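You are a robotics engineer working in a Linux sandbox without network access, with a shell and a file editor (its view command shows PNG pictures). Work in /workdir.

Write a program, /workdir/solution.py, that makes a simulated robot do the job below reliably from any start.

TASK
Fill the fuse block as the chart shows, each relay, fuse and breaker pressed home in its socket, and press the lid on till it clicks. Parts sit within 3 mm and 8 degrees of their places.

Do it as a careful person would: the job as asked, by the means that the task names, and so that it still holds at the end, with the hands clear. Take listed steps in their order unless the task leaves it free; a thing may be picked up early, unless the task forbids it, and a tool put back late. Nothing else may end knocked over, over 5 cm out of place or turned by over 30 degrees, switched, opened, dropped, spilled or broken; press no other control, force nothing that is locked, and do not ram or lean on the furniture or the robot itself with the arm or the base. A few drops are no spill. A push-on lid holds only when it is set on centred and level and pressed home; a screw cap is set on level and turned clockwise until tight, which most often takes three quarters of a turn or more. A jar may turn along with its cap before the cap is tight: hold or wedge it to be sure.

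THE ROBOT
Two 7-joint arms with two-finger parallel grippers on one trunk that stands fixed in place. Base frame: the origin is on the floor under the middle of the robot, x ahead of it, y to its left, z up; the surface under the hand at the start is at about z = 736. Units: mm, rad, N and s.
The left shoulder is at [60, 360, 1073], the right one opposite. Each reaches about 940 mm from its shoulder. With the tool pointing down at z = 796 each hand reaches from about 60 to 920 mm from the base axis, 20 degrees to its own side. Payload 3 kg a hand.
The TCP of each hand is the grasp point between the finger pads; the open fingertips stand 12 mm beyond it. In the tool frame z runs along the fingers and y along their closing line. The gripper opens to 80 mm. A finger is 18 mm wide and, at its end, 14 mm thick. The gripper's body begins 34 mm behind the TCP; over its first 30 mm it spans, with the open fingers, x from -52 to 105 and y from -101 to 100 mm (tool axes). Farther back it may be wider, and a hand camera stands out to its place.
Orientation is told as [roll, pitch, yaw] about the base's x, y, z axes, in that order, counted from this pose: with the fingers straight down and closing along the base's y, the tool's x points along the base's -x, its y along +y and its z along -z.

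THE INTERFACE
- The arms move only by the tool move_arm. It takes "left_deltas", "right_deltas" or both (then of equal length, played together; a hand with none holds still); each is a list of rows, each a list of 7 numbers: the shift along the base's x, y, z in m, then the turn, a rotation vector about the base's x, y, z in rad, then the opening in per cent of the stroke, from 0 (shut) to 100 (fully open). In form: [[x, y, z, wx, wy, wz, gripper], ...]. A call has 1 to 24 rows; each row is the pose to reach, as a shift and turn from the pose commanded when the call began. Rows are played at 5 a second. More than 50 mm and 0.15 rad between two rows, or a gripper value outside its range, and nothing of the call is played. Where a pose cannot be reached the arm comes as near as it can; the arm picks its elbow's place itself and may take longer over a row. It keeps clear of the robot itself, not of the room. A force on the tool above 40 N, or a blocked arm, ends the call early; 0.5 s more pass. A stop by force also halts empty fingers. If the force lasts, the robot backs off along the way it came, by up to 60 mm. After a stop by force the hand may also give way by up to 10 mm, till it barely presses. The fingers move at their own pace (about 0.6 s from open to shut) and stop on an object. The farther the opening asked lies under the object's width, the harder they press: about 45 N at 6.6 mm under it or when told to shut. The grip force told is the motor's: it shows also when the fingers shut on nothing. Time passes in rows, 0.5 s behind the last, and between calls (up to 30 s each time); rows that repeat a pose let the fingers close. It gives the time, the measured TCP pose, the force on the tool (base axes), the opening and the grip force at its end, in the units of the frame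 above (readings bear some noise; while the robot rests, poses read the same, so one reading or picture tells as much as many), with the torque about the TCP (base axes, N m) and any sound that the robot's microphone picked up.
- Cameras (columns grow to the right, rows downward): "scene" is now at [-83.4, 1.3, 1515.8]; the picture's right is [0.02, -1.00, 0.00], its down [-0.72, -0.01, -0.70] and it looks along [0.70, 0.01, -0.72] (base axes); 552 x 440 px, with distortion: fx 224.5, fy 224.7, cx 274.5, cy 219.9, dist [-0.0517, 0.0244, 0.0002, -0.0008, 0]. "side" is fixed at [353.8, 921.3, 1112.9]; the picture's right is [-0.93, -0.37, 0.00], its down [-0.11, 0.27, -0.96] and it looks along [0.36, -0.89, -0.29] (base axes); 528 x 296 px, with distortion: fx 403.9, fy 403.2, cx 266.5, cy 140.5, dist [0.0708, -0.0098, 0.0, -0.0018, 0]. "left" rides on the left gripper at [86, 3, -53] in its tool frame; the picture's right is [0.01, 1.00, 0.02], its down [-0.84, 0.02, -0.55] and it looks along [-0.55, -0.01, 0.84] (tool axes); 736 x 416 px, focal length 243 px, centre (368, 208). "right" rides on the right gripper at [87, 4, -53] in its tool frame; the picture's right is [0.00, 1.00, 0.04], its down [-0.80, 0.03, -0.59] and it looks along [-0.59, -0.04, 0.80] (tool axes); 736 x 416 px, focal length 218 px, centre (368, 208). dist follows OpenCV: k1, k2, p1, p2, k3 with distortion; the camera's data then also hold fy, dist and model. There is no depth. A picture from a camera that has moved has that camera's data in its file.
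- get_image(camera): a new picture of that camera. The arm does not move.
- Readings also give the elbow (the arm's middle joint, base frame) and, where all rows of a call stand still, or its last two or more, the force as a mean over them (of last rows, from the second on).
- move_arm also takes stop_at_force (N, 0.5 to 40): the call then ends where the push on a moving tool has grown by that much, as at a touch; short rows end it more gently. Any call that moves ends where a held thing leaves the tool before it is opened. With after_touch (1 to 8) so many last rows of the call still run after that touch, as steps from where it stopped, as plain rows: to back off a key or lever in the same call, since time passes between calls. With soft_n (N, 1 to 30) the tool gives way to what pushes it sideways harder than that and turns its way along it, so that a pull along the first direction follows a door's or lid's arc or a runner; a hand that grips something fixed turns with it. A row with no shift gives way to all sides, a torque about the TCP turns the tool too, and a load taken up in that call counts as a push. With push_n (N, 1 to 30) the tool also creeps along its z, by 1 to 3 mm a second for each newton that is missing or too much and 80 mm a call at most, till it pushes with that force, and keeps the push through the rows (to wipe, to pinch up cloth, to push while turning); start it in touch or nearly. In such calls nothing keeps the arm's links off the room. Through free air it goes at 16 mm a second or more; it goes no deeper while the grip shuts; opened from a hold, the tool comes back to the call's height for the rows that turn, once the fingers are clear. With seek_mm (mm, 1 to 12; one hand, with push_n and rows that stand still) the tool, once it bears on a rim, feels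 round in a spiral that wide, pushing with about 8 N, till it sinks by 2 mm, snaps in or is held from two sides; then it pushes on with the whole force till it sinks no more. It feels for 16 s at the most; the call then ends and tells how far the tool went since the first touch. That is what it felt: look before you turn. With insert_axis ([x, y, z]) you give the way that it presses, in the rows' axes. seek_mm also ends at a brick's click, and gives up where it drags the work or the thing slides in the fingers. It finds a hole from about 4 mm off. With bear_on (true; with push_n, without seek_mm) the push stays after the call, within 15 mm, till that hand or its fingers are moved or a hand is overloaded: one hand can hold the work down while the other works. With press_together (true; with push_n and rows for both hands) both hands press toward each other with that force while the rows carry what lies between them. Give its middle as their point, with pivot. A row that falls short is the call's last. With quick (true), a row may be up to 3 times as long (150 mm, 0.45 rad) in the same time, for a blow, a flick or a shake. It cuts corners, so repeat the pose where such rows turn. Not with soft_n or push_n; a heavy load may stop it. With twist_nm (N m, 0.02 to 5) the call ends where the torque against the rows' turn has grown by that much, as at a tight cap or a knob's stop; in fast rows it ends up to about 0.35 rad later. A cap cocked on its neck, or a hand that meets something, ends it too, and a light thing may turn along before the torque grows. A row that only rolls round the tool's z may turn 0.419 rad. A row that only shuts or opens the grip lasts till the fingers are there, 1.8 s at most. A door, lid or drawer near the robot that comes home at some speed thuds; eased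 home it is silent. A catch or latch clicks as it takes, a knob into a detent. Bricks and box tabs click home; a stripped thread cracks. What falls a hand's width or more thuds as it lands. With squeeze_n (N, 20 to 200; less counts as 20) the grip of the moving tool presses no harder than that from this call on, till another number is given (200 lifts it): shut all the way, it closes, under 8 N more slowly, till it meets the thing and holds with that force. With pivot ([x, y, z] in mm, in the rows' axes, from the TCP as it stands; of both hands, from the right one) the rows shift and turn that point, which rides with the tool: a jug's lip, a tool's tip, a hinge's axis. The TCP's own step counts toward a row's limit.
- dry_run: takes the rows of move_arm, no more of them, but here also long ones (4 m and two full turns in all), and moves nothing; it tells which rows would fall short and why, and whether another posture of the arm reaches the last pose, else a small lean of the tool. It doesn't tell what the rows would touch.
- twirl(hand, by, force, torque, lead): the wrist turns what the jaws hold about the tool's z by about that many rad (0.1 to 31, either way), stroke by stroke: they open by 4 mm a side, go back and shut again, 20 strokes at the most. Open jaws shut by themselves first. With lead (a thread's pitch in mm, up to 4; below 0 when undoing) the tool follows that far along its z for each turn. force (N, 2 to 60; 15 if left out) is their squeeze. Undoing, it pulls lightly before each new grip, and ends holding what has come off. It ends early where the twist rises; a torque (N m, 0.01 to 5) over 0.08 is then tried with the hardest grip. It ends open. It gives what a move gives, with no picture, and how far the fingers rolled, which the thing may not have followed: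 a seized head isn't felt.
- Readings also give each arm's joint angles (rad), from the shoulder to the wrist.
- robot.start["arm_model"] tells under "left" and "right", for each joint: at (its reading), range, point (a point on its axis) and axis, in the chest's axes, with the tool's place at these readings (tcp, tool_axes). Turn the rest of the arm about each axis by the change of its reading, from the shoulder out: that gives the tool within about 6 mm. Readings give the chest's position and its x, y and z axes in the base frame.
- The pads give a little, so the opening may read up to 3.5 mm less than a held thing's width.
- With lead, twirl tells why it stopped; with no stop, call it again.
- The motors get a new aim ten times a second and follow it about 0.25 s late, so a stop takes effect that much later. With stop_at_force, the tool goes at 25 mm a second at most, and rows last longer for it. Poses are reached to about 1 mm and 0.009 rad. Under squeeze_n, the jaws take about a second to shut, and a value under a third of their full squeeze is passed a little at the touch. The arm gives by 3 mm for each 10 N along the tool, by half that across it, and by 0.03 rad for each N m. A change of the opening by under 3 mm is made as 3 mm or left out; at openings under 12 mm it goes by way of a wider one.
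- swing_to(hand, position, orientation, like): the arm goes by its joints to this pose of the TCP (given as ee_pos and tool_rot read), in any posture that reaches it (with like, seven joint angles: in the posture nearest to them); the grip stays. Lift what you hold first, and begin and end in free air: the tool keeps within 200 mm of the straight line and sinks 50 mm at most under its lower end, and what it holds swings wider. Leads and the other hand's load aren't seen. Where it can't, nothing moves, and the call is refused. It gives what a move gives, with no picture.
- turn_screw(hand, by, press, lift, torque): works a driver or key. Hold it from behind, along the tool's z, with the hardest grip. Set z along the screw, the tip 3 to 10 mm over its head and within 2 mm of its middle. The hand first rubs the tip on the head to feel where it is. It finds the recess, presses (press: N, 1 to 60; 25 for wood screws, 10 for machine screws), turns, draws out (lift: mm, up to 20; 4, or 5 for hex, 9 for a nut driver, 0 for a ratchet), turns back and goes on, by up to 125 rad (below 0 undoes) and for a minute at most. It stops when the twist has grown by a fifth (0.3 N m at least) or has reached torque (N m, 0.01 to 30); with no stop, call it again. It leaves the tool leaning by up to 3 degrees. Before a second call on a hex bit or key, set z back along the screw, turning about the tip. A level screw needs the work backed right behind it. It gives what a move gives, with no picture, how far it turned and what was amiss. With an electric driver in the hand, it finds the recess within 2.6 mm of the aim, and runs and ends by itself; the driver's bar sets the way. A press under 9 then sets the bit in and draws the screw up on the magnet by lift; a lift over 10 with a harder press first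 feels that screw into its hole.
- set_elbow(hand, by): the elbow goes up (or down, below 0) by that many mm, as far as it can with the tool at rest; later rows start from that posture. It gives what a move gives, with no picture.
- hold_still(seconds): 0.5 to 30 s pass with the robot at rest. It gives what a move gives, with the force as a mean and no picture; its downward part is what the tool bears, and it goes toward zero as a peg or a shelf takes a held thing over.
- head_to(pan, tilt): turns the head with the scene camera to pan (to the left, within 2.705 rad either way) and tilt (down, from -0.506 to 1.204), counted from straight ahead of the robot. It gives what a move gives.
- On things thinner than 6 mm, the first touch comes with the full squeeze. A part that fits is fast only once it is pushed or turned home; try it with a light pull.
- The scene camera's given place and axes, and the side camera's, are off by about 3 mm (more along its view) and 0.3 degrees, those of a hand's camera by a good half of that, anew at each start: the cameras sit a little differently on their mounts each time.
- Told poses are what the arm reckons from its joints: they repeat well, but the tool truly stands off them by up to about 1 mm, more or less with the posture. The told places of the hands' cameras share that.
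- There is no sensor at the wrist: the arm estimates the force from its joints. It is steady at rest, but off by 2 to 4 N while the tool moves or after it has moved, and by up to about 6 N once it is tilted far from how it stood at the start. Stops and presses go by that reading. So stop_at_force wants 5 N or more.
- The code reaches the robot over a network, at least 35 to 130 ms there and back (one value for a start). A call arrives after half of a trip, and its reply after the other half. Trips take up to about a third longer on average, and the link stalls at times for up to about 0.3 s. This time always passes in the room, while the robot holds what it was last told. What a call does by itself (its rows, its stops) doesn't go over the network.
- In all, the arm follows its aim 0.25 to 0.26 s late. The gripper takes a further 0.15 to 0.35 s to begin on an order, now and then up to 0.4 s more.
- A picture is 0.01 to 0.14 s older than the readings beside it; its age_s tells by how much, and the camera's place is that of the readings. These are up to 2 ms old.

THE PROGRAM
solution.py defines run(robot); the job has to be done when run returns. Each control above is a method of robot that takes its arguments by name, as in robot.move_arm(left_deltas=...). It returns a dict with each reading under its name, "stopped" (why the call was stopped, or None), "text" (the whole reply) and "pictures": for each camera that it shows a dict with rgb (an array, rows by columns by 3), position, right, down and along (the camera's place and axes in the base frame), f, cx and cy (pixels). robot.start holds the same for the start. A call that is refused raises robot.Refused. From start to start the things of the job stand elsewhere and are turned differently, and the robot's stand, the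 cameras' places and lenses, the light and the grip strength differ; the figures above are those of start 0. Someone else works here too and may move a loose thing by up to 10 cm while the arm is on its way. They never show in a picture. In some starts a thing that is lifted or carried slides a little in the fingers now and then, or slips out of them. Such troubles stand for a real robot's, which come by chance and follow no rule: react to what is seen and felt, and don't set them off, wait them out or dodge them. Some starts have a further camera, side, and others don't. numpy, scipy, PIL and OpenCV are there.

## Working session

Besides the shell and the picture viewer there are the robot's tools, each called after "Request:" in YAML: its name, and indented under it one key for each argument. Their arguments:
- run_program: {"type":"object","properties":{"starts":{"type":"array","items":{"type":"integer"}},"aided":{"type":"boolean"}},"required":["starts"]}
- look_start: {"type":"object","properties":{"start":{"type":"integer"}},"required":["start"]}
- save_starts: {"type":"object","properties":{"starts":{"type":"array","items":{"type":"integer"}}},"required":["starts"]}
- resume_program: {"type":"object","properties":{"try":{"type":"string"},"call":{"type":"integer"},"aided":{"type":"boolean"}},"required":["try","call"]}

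Start 0 reads:
t: 0.0
left_ee_pos: [539.0, 197.5, 1060.6]
left_tool_rot: [0.0, -0.002, -0.002]
left_wrist_force: [0.0, 0.0, 0.0]
left_wrist_torque: [0.0, 0.0, 0.0]
left_opening: 80.2
left_grip_force: 0.1
left_joint angles: [0.211, -0.113, 0.113, 2.229, 0.016, 1.025, 0.312]
left_elbow: [103.0, 340.9, 1396.0]
right_ee_pos: [534.1, -232.6, 991.4]
right_tool_rot: [0.0, 0.0, 0.0]
right_wrist_force: [0.0, 0.0, 0.0]
right_wrist_torque: [0.0, 0.0, 0.0]
right_opening: 80.2
right_grip_force: 0.0
right_joint angles: [0.176, -0.065, 0.086, 2.367, 0.007, 0.84, 0.257]
right_elbow: [120.1, -342.3, 1393.9]
chest position: [-0.0, -0.1, 1073.0]
chest axes: [[1.0, 0.0004, 0.0], [-0.0004, 1.0, 0.0], [0.0, 0.0, 1.0]]
head pan, tilt: [0.016, 0.799]
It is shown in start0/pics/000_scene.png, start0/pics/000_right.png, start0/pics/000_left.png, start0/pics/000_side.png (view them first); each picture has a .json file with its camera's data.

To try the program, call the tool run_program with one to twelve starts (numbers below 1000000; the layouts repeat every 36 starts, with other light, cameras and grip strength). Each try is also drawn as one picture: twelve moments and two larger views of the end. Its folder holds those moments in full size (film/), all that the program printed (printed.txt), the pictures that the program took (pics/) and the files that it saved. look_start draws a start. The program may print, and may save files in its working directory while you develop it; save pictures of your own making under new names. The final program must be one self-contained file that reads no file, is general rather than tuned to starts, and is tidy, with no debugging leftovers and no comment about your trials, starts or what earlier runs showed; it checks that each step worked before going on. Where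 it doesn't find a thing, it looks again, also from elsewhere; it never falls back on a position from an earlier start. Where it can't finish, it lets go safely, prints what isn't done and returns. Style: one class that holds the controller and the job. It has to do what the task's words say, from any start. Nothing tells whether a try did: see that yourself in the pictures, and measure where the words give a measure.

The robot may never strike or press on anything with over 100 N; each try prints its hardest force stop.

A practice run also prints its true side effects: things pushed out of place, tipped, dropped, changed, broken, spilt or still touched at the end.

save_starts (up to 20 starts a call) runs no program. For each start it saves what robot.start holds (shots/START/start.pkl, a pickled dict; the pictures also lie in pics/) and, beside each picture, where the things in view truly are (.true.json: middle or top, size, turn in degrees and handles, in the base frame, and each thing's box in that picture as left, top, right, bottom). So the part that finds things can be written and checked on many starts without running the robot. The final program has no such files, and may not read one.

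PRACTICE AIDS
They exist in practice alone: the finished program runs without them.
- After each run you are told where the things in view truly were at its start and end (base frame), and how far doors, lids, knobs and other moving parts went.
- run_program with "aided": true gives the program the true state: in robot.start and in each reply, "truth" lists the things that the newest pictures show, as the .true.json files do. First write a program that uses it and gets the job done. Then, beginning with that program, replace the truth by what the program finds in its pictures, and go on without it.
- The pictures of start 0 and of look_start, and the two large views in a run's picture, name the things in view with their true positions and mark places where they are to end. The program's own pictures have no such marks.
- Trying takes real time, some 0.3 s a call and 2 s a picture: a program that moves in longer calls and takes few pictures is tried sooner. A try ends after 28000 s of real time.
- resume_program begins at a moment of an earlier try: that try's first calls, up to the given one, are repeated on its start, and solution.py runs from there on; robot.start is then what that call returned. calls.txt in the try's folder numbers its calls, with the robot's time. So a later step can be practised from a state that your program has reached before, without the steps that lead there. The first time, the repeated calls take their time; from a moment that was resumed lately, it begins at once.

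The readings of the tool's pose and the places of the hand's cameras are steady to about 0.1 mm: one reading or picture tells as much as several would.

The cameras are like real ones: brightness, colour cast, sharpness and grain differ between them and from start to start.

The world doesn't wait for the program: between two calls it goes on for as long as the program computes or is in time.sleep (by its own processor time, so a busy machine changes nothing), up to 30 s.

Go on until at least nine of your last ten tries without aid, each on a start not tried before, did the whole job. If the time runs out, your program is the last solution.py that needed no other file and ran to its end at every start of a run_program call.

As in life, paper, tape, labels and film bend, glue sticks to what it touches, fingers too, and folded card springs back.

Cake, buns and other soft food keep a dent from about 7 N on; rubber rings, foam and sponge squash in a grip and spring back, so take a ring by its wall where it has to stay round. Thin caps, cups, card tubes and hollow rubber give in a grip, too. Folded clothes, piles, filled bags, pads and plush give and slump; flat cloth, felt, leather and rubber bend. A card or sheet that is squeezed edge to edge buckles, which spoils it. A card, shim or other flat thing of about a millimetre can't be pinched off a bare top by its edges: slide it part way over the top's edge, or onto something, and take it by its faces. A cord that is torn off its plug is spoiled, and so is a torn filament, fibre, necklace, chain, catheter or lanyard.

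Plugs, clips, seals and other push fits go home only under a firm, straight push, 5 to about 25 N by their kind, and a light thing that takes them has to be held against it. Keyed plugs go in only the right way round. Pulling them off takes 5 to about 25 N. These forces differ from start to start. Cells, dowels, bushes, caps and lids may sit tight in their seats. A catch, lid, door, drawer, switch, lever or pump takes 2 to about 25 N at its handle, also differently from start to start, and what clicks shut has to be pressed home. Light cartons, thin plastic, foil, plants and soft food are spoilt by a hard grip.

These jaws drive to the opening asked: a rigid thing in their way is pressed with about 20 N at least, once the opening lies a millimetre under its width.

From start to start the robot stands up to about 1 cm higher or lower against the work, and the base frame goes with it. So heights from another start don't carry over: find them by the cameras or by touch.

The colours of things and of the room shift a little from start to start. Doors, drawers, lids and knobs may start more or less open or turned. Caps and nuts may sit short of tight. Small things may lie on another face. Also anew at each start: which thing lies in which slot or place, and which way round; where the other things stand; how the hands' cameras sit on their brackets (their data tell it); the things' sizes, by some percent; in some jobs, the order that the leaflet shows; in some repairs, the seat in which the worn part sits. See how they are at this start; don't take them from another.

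```bash
cd /workdir; ls -laR . | head -50; cat start0/pics/*.json; nproc; free -g; python3 -V
```

```text
.:
total 16
drwxr-xr-x  4 agent agent 4096 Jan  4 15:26 .
drwxr-xr-x 22 root  root  4096 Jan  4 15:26 ..
drwxr-xr-x  2 agent agent 4096 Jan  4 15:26 pics
drwxr-xr-x  3 agent agent 4096 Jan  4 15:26 start0

./pics:
total 8
drwxr-xr-x 2 agent agent 4096 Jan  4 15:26 .
drwxr-xr-x 4 agent agent 4096 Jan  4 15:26 ..

./start0:
total 12
drwxr-xr-x 3 agent agent 4096 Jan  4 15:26 .
drwxr-xr-x 4 agent agent 4096 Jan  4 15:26 ..
drwxr-xr-x 2 agent agent 4096 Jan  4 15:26 pics

./start0/pics:
total 1524
drwxr-xr-x 2 agent agent   4096 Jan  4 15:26 .
drwxr-xr-x 3 agent agent   4096 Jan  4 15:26 ..
-rw-r--r-- 1 agent agent    198 Jan  1  1970 000_left.json
-rw-r--r-- 1 agent agent 466874 Jan  1  1970 000_left.png
-rw-r--r-- 1 agent agent    199 Jan  1  1970 000_right.json
-rw-r--r-- 1 agent agent 398806 Jan  1  1970 000_right.png
-rw-r--r-- 1 agent agent    273 Jan  1  1970 000_scene.json
-rw-r--r-- 1 agent agent 393243 Jan  1  1970 000_scene.png
-rw-r--r-- 1 agent agent    273 Jan  1  1970 000_side.json
-rw-r--r-- 1 agent agent 269644 Jan  1  1970 000_side.png
{"position": [453.3, 201.3, 1114.5], "right": [-0.0076, 0.9997, -0.0234], "down": [0.8347, 0.0193, 0.5504], "along": [0.5506, -0.0154, -0.8346], "f": 243.2, "cx": 368.0, "cy": 208.0, "age_s": 0.109}{"position": [446.7, -229.5, 1043.0], "right": [-0.0001, 0.9991, -0.0432], "down": [0.8041, 0.0257, 0.5939], "along": [0.5945, -0.0347, -0.8034], "f": 217.5, "cx": 368.0, "cy": 208.0, "age_s": 0.109}{"position": [-83.4, 1.3, 1515.8], "right": [0.0166, -0.9999, 0.0], "down": [-0.7174, -0.0119, -0.6966], "along": [0.6965, 0.0116, -0.7175], "f": 224.5, "cx": 274.5, "cy": 219.9, "fy": 224.7, "dist": [-0.0517, 0.0244, 0.0002, -0.0008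, 0], "model": "radial", "age_s": 0.111}{"position": [353.8, 921.3, 1112.9], "right": [-0.9281, -0.3724, 0.0], "down": [-0.1077, 0.2684, -0.9573], "along": [0.3565, -0.8884, -0.2891], "f": 403.9, "cx": 266.5, "cy": 140.5, "fy": 403.2, "dist": [0.0708, -0.0098, 0.0, -0.0018, 0], "model": "radial", "age_s": 0.124}2
               total        used        free      shared  buff/cache   available
Mem:               3           0           3           0           0           3
Swap:              0           0           0
Python 3.13.15
```

View /workdir/start0/pics/000_scene.png

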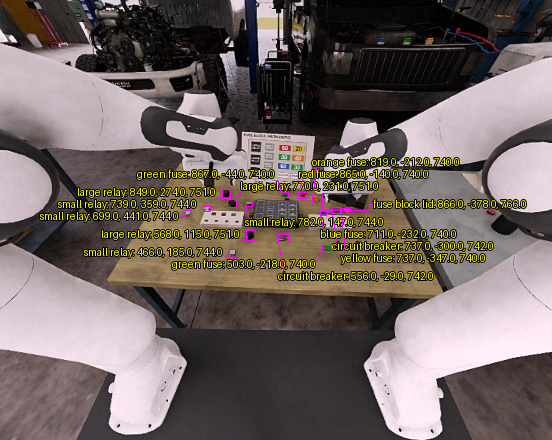

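View /workdir/start0/pics/000_right.png

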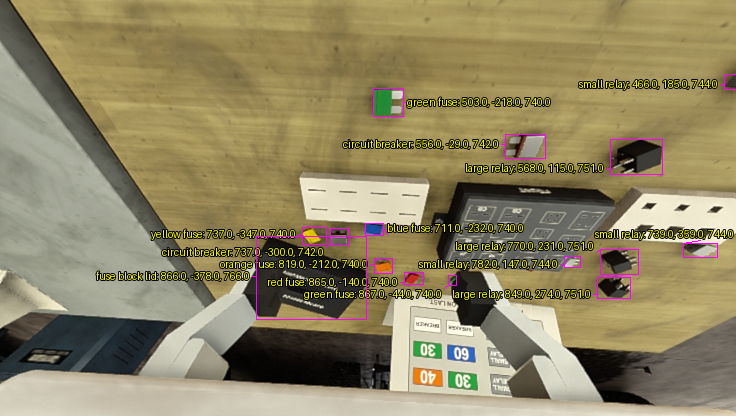

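View /workdir/start0/pics/000_left.png

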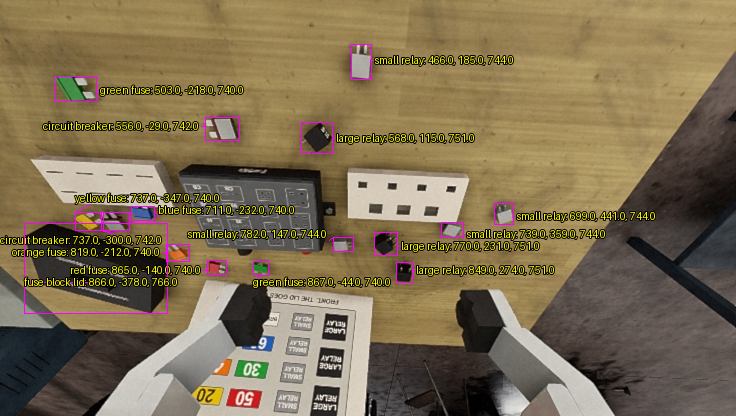

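View /workdir/start0/pics/000_side.png

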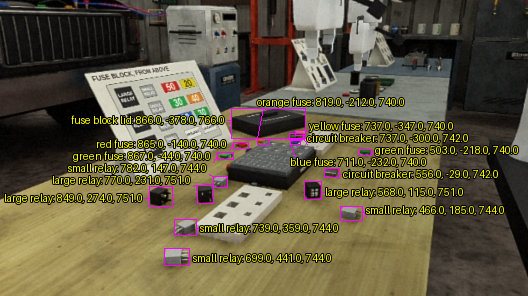

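Request:
save_starts:
  starts: [0,1,2,3,4,5,6,7,8,9,10,11,12,13,14,15,16,17,18,19]

```text
shots/0: start.pkl, pics/000_scene.true.json, pics/000_right.true.json, pics/000_left.true.json, pics/000_side.true.json
shots/1: start.pkl, pics/000_scene.true.json, pics/000_right.true.json, pics/000_left.true.json, pics/000_side.true.json
shots/2: start.pkl, pics/000_scene.true.json, pics/000_right.true.json, pics/000_left.true.json, pics/000_side.true.json
shots/3: start.pkl, pics/000_scene.true.json, pics/000_right.true.json, pics/000_left.true.json, pics/000_side.true.json
shots/4: start.pkl, pics/000_scene.true.json, pics/000_right.true.json, pics/000_left.true.json, pics/000_side.true.json
shots/5: start.pkl, pics/000_scene.true.json, pics/000_right.true.json, pics/000_left.true.json, pics/000_side.true.json
shots/6: start.pkl, pics/000_scene.true.json, pics/000_right.true.json, pics/000_left.true.json, pics/000_side.true.json
shots/7: start.pkl, pics/000_scene.true.json, pics/000_right.true.json, pics/000_left.true.json, pics/000_side.true.json
shots/8: start.pkl, pics/000_scene.true.json, pics/000_right.true.json, pics/000_left.true.json, pics/000_side.true.json
shots/9: start.pkl, pics/000_scene.true.json, pics/000_right.true.json, pics/000_left.true.json, pics/000_side.true.json
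shots/10: start.pkl, pics/000_scene.true.json, pics/000_right.true.json, pics/000_left.true.json, pics/000_side.true.json
shots/11: start.pkl, pics/000_scene.true.json, pics/000_right.true.json, pics/000_left.true.json, pics/000_side.true.json
shots/12: start.pkl, pics/000_scene.true.json, pics/000_right.true.json, pics/000_left.true.json, pics/000_side.true.json
shots/13: start.pkl, pics/000_scene.true.json, pics/000_right.true.json, pics/000_left.true.json, pics/000_side.true.json
shots/14: start.pkl, pics/000_scene.true.json, pics/000_right.true.json, pics/000_left.true.json, pics/000_side.true.json
shots/15: start.pkl, pics/000_scene.true.json, pics/000_right.true.json, pics/000_left.true.json, pics/000_side.true.json
shots/16: start.pkl, pics/000_scene.true.json, pics/000_right.true.json, pics/000_left.true.json, pics/000_side.true.json
shots/17: start.pkl, pics/000_scene.true.json, pics/000_right.true.json, pics/000_left.true.json, pics/000_side.true.json
shots/18: start.pkl, pics/000_scene.true.json, pics/000_right.true.json, pics/000_left.true.json, pics/000_side.true.json
shots/19: start.pkl, pics/000_scene.true.json, pics/000_right.true.json, pics/000_left.true.json, pics/000_side.true.json
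```

```bash
cd /workdir; ls -R shots | head -40; cat shots/0/pics/*scene*.true.json; pip list 2>/dev/null
```

```text
shots:
0
1
10
11
12
13
14
15
16
17
18
19
2
3
4
5
6
7
8
9

shots/0:
pics
start.pkl

shots/0/pics:
000_left.json
000_left.png
000_left.true.json
000_right.json
000_right.png
000_right.true.json
000_scene.json
000_scene.png
000_scene.true.json
000_side.json
000_side.png
000_side.true.json

{"time_s": 0.0, "things": [{"name": "large relay", "centre": [849.0, 274.0, 751.0], "size": [29.0, 29.0, 38.0], "yaw": 176.0, "tilt": 90, "foot_top_z": [736.0, 766.0], "box": [222, 189, 230, 198]}, {"name": "large relay", "centre": [568.0, 115.0, 751.0], "size": [29.0, 29.0, 38.0], "yaw": -56.0, "tilt": 90, "foot_top_z": [736.0, 766.0], "box": [246, 230, 255, 240]}, {"name": "large relay", "centre": [770.0, 231.0, 751.0], "size": [29.0, 29.0, 38.0], "yaw": 131.0, "tilt": 90, "foot_top_z": [736.0, 766.0], "box": [227, 199, 236, 207]}, {"name": "small relay", "centre": [699.0, 441.0, 744.0], "size": [24.0, 16.0, 37.0], "yaw": 116.0, "tilt": 90, "foot_top_z": [736.0, 752.0], "box": [185, 210, 191, 217]}, {"name": "small relay", "centre": [739.0, 359.0, 744.0], "size": [24.0, 16.0, 37.0], "yaw": -18.0, "tilt": 90, "foot_top_z": [736.0, 752.0], "box": [203, 206, 210, 211]}, {"name": "small relay", "centre": [466.0, 185.0, 744.0], "size": [24.0, 16.0, 37.0], "yaw": 85.0, "tilt": 90, "foot_top_z": [736.0, 752.0], "box": [229, 249, 237, 258]}, {"name": "small relay", "centre": [782.0, 147.0, 744.0], "size": [24.0, 16.0, 37.0], "yaw": 6.0, "tilt": 90, "foot_top_z": [736.0, 752.0], "box": [245, 201, 252, 206]}, {"name": "red fuse", "centre": [865.0, -140.0, 740.0], "size": [31.0, 9.0, 36.0], "yaw": -23.0, "tilt": 87, "foot_top_z": [735.0, 746.0], "box": [298, 192, 307, 198]}, {"name":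 "green fuse", "centre": [867.0, -44.0, 740.0], "size": [31.0, 9.0, 36.0], "yaw": -108.0, "tilt": 87, "foot_top_z": [735.0, 746.0], "box": [281, 192, 288, 197]}, {"name": "blue fuse", "centre": [711.0, -232.0, 740.0], "size": [31.0, 9.0, 36.0], "yaw": 82.0, "tilt": 87, "foot_top_z": [735.0, 746.0], "box": [320, 211, 326, 215]}, {"name": "circuit breaker", "centre": [737.0, -300.0, 742.0], "size": [31.0, 12.0, 41.0], "yaw": 92.0, "tilt": 91, "foot_top_z": [736.0, 748.0], "box": [332, 207, 340, 213]}, {"name": "yellow fuse", "centre": [737.0, -347.0, 740.0], "size": [31.0, 9.0, 36.0], "yaw": 24.0, "tilt": 87, "foot_top_z": [735.0, 746.0], "box": [341, 208, 350, 213]}, {"name": "orange fuse", "centre": [819.0, -212.0, 740.0], "size": [31.0, 9.0, 36.0], "yaw": 112.0, "tilt": 87, "foot_top_z": [735.0, 746.0], "box": [312, 197, 321, 203]}, {"name": "green fuse", "centre": [503.0, -218.0, 740.0], "size": [31.0, 9.0, 36.0], "yaw": 0.0, "tilt": 87, "foot_top_z": [735.0, 746.0], "box": [322, 245, 331, 251]}, {"name": "circuit breaker", "centre": [556.0, -29.0, 742.0], "size": [31.0, 12.0, 41.0], "yaw": -178.0, "tilt": 91, "foot_top_z": [736.0, 748.0], "box": [278, 234, 288, 241]}, {"name": "fuse block lid", "centre": [866.0, -378.0, 766.0], "size": [217.0, 154.0, 59.0], "yaw": 63.0, "tilt": 0, "foot_top_z": [736.0, 795.0], "box": [322, 193, 369, 210]}]}
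```

Request:
save_starts:
  starts: [20,21,22,23,24,25,26,27,28,29,30,31,32,33,34,35]

```text
shots/20: start.pkl, pics/000_scene.true.json, pics/000_right.true.json, pics/000_left.true.json, pics/000_side.true.json
shots/21: start.pkl, pics/000_scene.true.json, pics/000_right.true.json, pics/000_left.true.json, pics/000_side.true.json
shots/22: start.pkl, pics/000_scene.true.json, pics/000_right.true.json, pics/000_left.true.json, pics/000_side.true.json
shots/23: start.pkl, pics/000_scene.true.json, pics/000_right.true.json, pics/000_left.true.json, pics/000_side.true.json
shots/24: start.pkl, pics/000_scene.true.json, pics/000_right.true.json, pics/000_left.true.json, pics/000_side.true.json
shots/25: start.pkl, pics/000_scene.true.json, pics/000_right.true.json, pics/000_left.true.json, pics/000_side.true.json
shots/26: start.pkl, pics/000_scene.true.json, pics/000_right.true.json, pics/000_left.true.json, pics/000_side.true.json
shots/27: start.pkl, pics/000_scene.true.json, pics/000_right.true.json, pics/000_left.true.json, pics/000_side.true.json
shots/28: start.pkl, pics/000_scene.true.json, pics/000_right.true.json, pics/000_left.true.json, pics/000_side.true.json
shots/29: start.pkl, pics/000_scene.true.json, pics/000_right.true.json, pics/000_left.true.json, pics/000_side.true.json
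shots/30: start.pkl, pics/000_scene.true.json, pics/000_right.true.json, pics/000_left.true.json, pics/000_side.true.json
shots/31: start.pkl, pics/000_scene.true.json, pics/000_right.true.json, pics/000_left.true.json, pics/000_side.true.json
shots/32: start.pkl, pics/000_scene.true.json, pics/000_right.true.json, pics/000_left.true.json, pics/000_side.true.json
shots/33: start.pkl, pics/000_scene.true.json, pics/000_right.true.json, pics/000_left.true.json, pics/000_side.true.json
shots/34: start.pkl, pics/000_scene.true.json, pics/000_right.true.json, pics/000_left.true.json, pics/000_side.true.json
shots/35: start.pkl, pics/000_scene.true.json, pics/000_right.true.json, pics/000_left.true.json, pics/000_side.true.json
```

```bash
cd /workdir; python3 -c "
import pickle,numpy as np,cv2,scipy
print(np.__version__,cv2.__version__,scipy.__version__)
s=pickle.load(open('shots/0/start.pkl','rb'))
for k,v in s.items():
    if k=='pictures':
        for c,p in v.items(): print(c,{a:(b if a!='rgb' else b.shape) for a,b in p.items()})
    else: print(k,v)
"; python3 -c "
import importlib
for m in 'torch sklearn skimage matplotlib numba mujoco jax'.split():
    try: importlib.import_module(m); print(m,'yes')
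    except Exception as e: print(m,'no')
"; which gcc g++ cc; df -h .
```

```text
2.3.5 4.12.0 1.16.1
stopped None
text t: 0.0
left_ee_pos: [539.0, 197.5, 1060.6]
left_tool_rot: [0.0, -0.002, -0.002]
left_wrist_force: [0.0, 0.0, 0.0]
left_wrist_torque: [0.0, 0.0, 0.0]
left_opening: 80.2
left_grip_force: 0.1
left_joint angles: [0.211, -0.113, 0.113, 2.229, 0.016, 1.025, 0.312]
left_elbow: [103.0, 340.9, 1396.0]
right_ee_pos: [534.1, -232.6, 991.4]
right_tool_rot: [0.0, 0.0, 0.0]
right_wrist_force: [0.0, 0.0, 0.0]
right_wrist_torque: [0.0, 0.0, 0.0]
right_opening: 80.2
right_grip_force: 0.0
right_joint angles: [0.176, -0.065, 0.086, 2.367, 0.007, 0.84, 0.257]
right_elbow: [120.1, -342.3, 1393.9]
chest position: [-0.0, -0.1, 1073.0]
chest axes: [[1.0, 0.0004, 0.0], [-0.0004, 1.0, 0.0], [0.0, 0.0, 1.0]]
head pan, tilt: [0.016, 0.799]
t 0.0
left_ee_pos [539.0, 197.5, 1060.6]
left_tool_rot [0.0, -0.002, -0.002]
left_wrist_force [0.0, 0.0, 0.0]
left_wrist_torque [0.0, 0.0, 0.0]
left_opening 80.2
left_grip_force 0.1
left_joint angles [0.211, -0.113, 0.113, 2.229, 0.016, 1.025, 0.312]
left_elbow [103.0, 340.9, 1396.0]
right_ee_pos [534.1, -232.6, 991.4]
right_tool_rot [0.0, 0.0, 0.0]
right_wrist_force [0.0, 0.0, 0.0]
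right_wrist_torque [0.0, 0.0, 0.0]
right_opening 80.2
right_grip_force 0.0
right_joint angles [0.176, -0.065, 0.086, 2.367, 0.007, 0.84, 0.257]
right_elbow [120.1, -342.3, 1393.9]
chest position [-0.0, -0.1, 1073.0]
chest axes [[1.0, 0.0004, 0.0], [-0.0004, 1.0, 0.0], [0.0, 0.0, 1.0]]
head pan, tilt [0.016, 0.799]
scene {'position': array([-8.3400e+01,  1.3000e+00,  1.5158e+03]), 'right': array([ 0.0166, -0.9999,  0.    ]), 'down': array([-0.7174, -0.0119, -0.6966]), 'along': array([ 0.6965,  0.0116, -0.7175]), 'f': 224.5, 'cx': 274.5, 'cy': 219.9, 'fy': 224.7, 'dist': array([-0.0517,  0.0244,  0.0002, -0.0008,  0.    ]), 'model': 'radial', 'age_s': 0.111, 'rgb': (440, 552, 3)}
right {'position': array([ 446.7, -229.5, 1043. ]), 'right': array([-1.000e-04,  9.991e-01, -4.320e-02]), 'down': array([0.8041, 0.0257, 0.5939]), 'along': array([ 0.5945, -0.0347, -0.8034]), 'f': 217.5, 'cx': 368.0, 'cy': 208.0, 'age_s': 0.109, 'rgb': (416, 736, 3)}
left {'position': array([ 453.3,  201.3, 1114.5]), 'right': array([-0.0076,  0.9997, -0.0234]), 'down': array([0.8347, 0.0193, 0.5504]), 'along': array([ 0.5506, -0.0154, -0.8346]), 'f': 243.2, 'cx': 368.0, 'cy': 208.0, 'age_s': 0.109, 'rgb': (416, 736, 3)}
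side {'position': array([ 353.8,  921.3, 1112.9]), 'right': array([-0.9281, -0.3724,  0.    ]), 'down': array([-0.1077,  0.2684, -0.9573]), 'along': array([ 0.3565, -0.8884, -0.2891]), 'f': 403.9, 'cx': 266.5, 'cy': 140.5, 'fy': 403.2, 'dist': array([ 0.0708, -0.0098,  0.    , -0.0018,  0.    ]), 'model': 'radial', 'age_s': 0.124, 'rgb': (296, 528, 3)}
arm_model {'left': {'at': [0.21118, -0.1131, 0.1131, 2.22879, 0.01536, 1.02416, 0.31311], 'range': [[-2.86234, 2.86234], [-1.72788, 1.72788], [-2.86234, 2.86234], [0.10472, 3.03687], [-2.86234, 2.86234], [-0.57596, 3.12414], [-3.64774, 2.07694]], 'point': [[60.0, 360.0, 0.0], [60.0, 360.0, 0.0], [25.1, 367.5, 314.0], [102.8, 341.3, 323.2], [455.1, 224.8, 194.5], [455.1, 224.8, 194.5], [538.9, 197.4, 87.6]], 'axis': [[0.0, 0.0, -1.0], [0.2097, 0.9778, 0.0], [0.1104, -0.0237, -0.9936], [0.318, 0.948, 0.0127], [-0.8126, 0.2656, 0.5188], [0.3105, 0.9506, -0.0004], [-0.0009, 0.0007, 1.0]], 'slides': [False, False, False, False, False, False, False], 'tcp': [539.0, 197.4, -12.4], 'tool_axes': [[-1.0, 0.0026, -0.0009], [0.0026, 1.0, -0.0007], [0.0009, -0.0007, -1.0]]}, 'right': {'at': [0.17715, -0.06388, 0.08465, 2.36684, 0.00785, 0.83863, 0.25656], 'range': [[-2.86234, 2.86234], [-1.72788, 1.72788], [-2.86234, 2.86234], [0.10472, 3.03687], [-2.86234, 2.86234], [-0.57596, 3.12414], [-3.64774, 2.07694]], 'point': [[60.0, -360.0, 0.0], [60.0, -360.0, 0.0], [40.1, -363.6, 315.4], [119.7, -342.2, 320.6], [449.0, -255.1, 125.2], [449.0, -255.1, 125.2], [534.1, -232.8, 18.2]], 'axis': [[0.0, 0.0, 1.0], [-0.1762, 0.9844, 0.0], [-0.0629, -0.0113, 0.998], [-0.2587, 0.9659, -0.0054], [0.7192, 0.1889, -0.6687], [-0.2536, 0.9673, 0.0004], [-0.0004, 0.0003, -1.0]], 'slides': [False, False, False, False, False, False, False], 'tcp': [534.1, -232.7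, -81.8], 'tool_axes': [[-1.0, 0.0001, 0.0004], [0.0001, 1.0, 0.0003], [-0.0004, 0.0003, -1.0]]}}
torch no
sklearn no
skimage no
matplotlib no
numba no
mujoco yes
jax no
Filesystem      Size  Used Avail Use% Mounted on
/dev/vda        252G  1.5G   80G   2% /which: no gcc in (/usr/local/sbin:/usr/local/bin:/usr/sbin:/usr/bin:/sbin:/bin)
which: no g++ in (/usr/local/sbin:/usr/local/bin:/usr/sbin:/usr/bin:/sbin:/bin)
which: no cc in (/usr/local/sbin:/usr/local/bin:/usr/sbin:/usr/bin:/sbin:/bin)
```

```bash
cd /workdir; mkdir -p v; cat > mont.py <<'E'
import cv2,numpy as np,sys
def mont(ims,cols,out=None):
    h=max(i.shape[0] for i in ims); w=max(i.shape[1] for i in ims)
    rows=(len(ims)+cols-1)//cols
    M=np.zeros((rows*h,cols*w,3),np.uint8)
    for k,i in enumerate(ims):
        if i.ndim==2: i=cv2.cvtColor(i,cv2.COLOR_GRAY2BGR)
        M[k//cols*h:k//cols*h+i.shape[0],k%cols*w:k%cols*w+i.shape[1]]=i
    if out: cv2.imwrite(out,M)
    return M
E
python3 -c "
from mont import *
for g in range(3):
    ims=[]
    for s in range(g*12,g*12+12):
        i=cv2.imread(f'shots/{s}/pics/000_scene.png')[110:310,120:440]
        i=cv2.resize(i,None,fx=2,fy=2,interpolation=cv2.INTER_CUBIC)
        cv2.putText(i,str(s),(5,30),0,1,(0,255,255),2)
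        ims.append(i)
    mont(ims,3,f'v/sc{g}.png')
i=cv2.imread('shots/0/pics/000_left.png'); cv2.imwrite('v/a.png',cv2.resize(i,None,fx=2.5,fy=2.5,interpolation=cv2.INTER_CUBIC))
"
```

```text
(no output)
```

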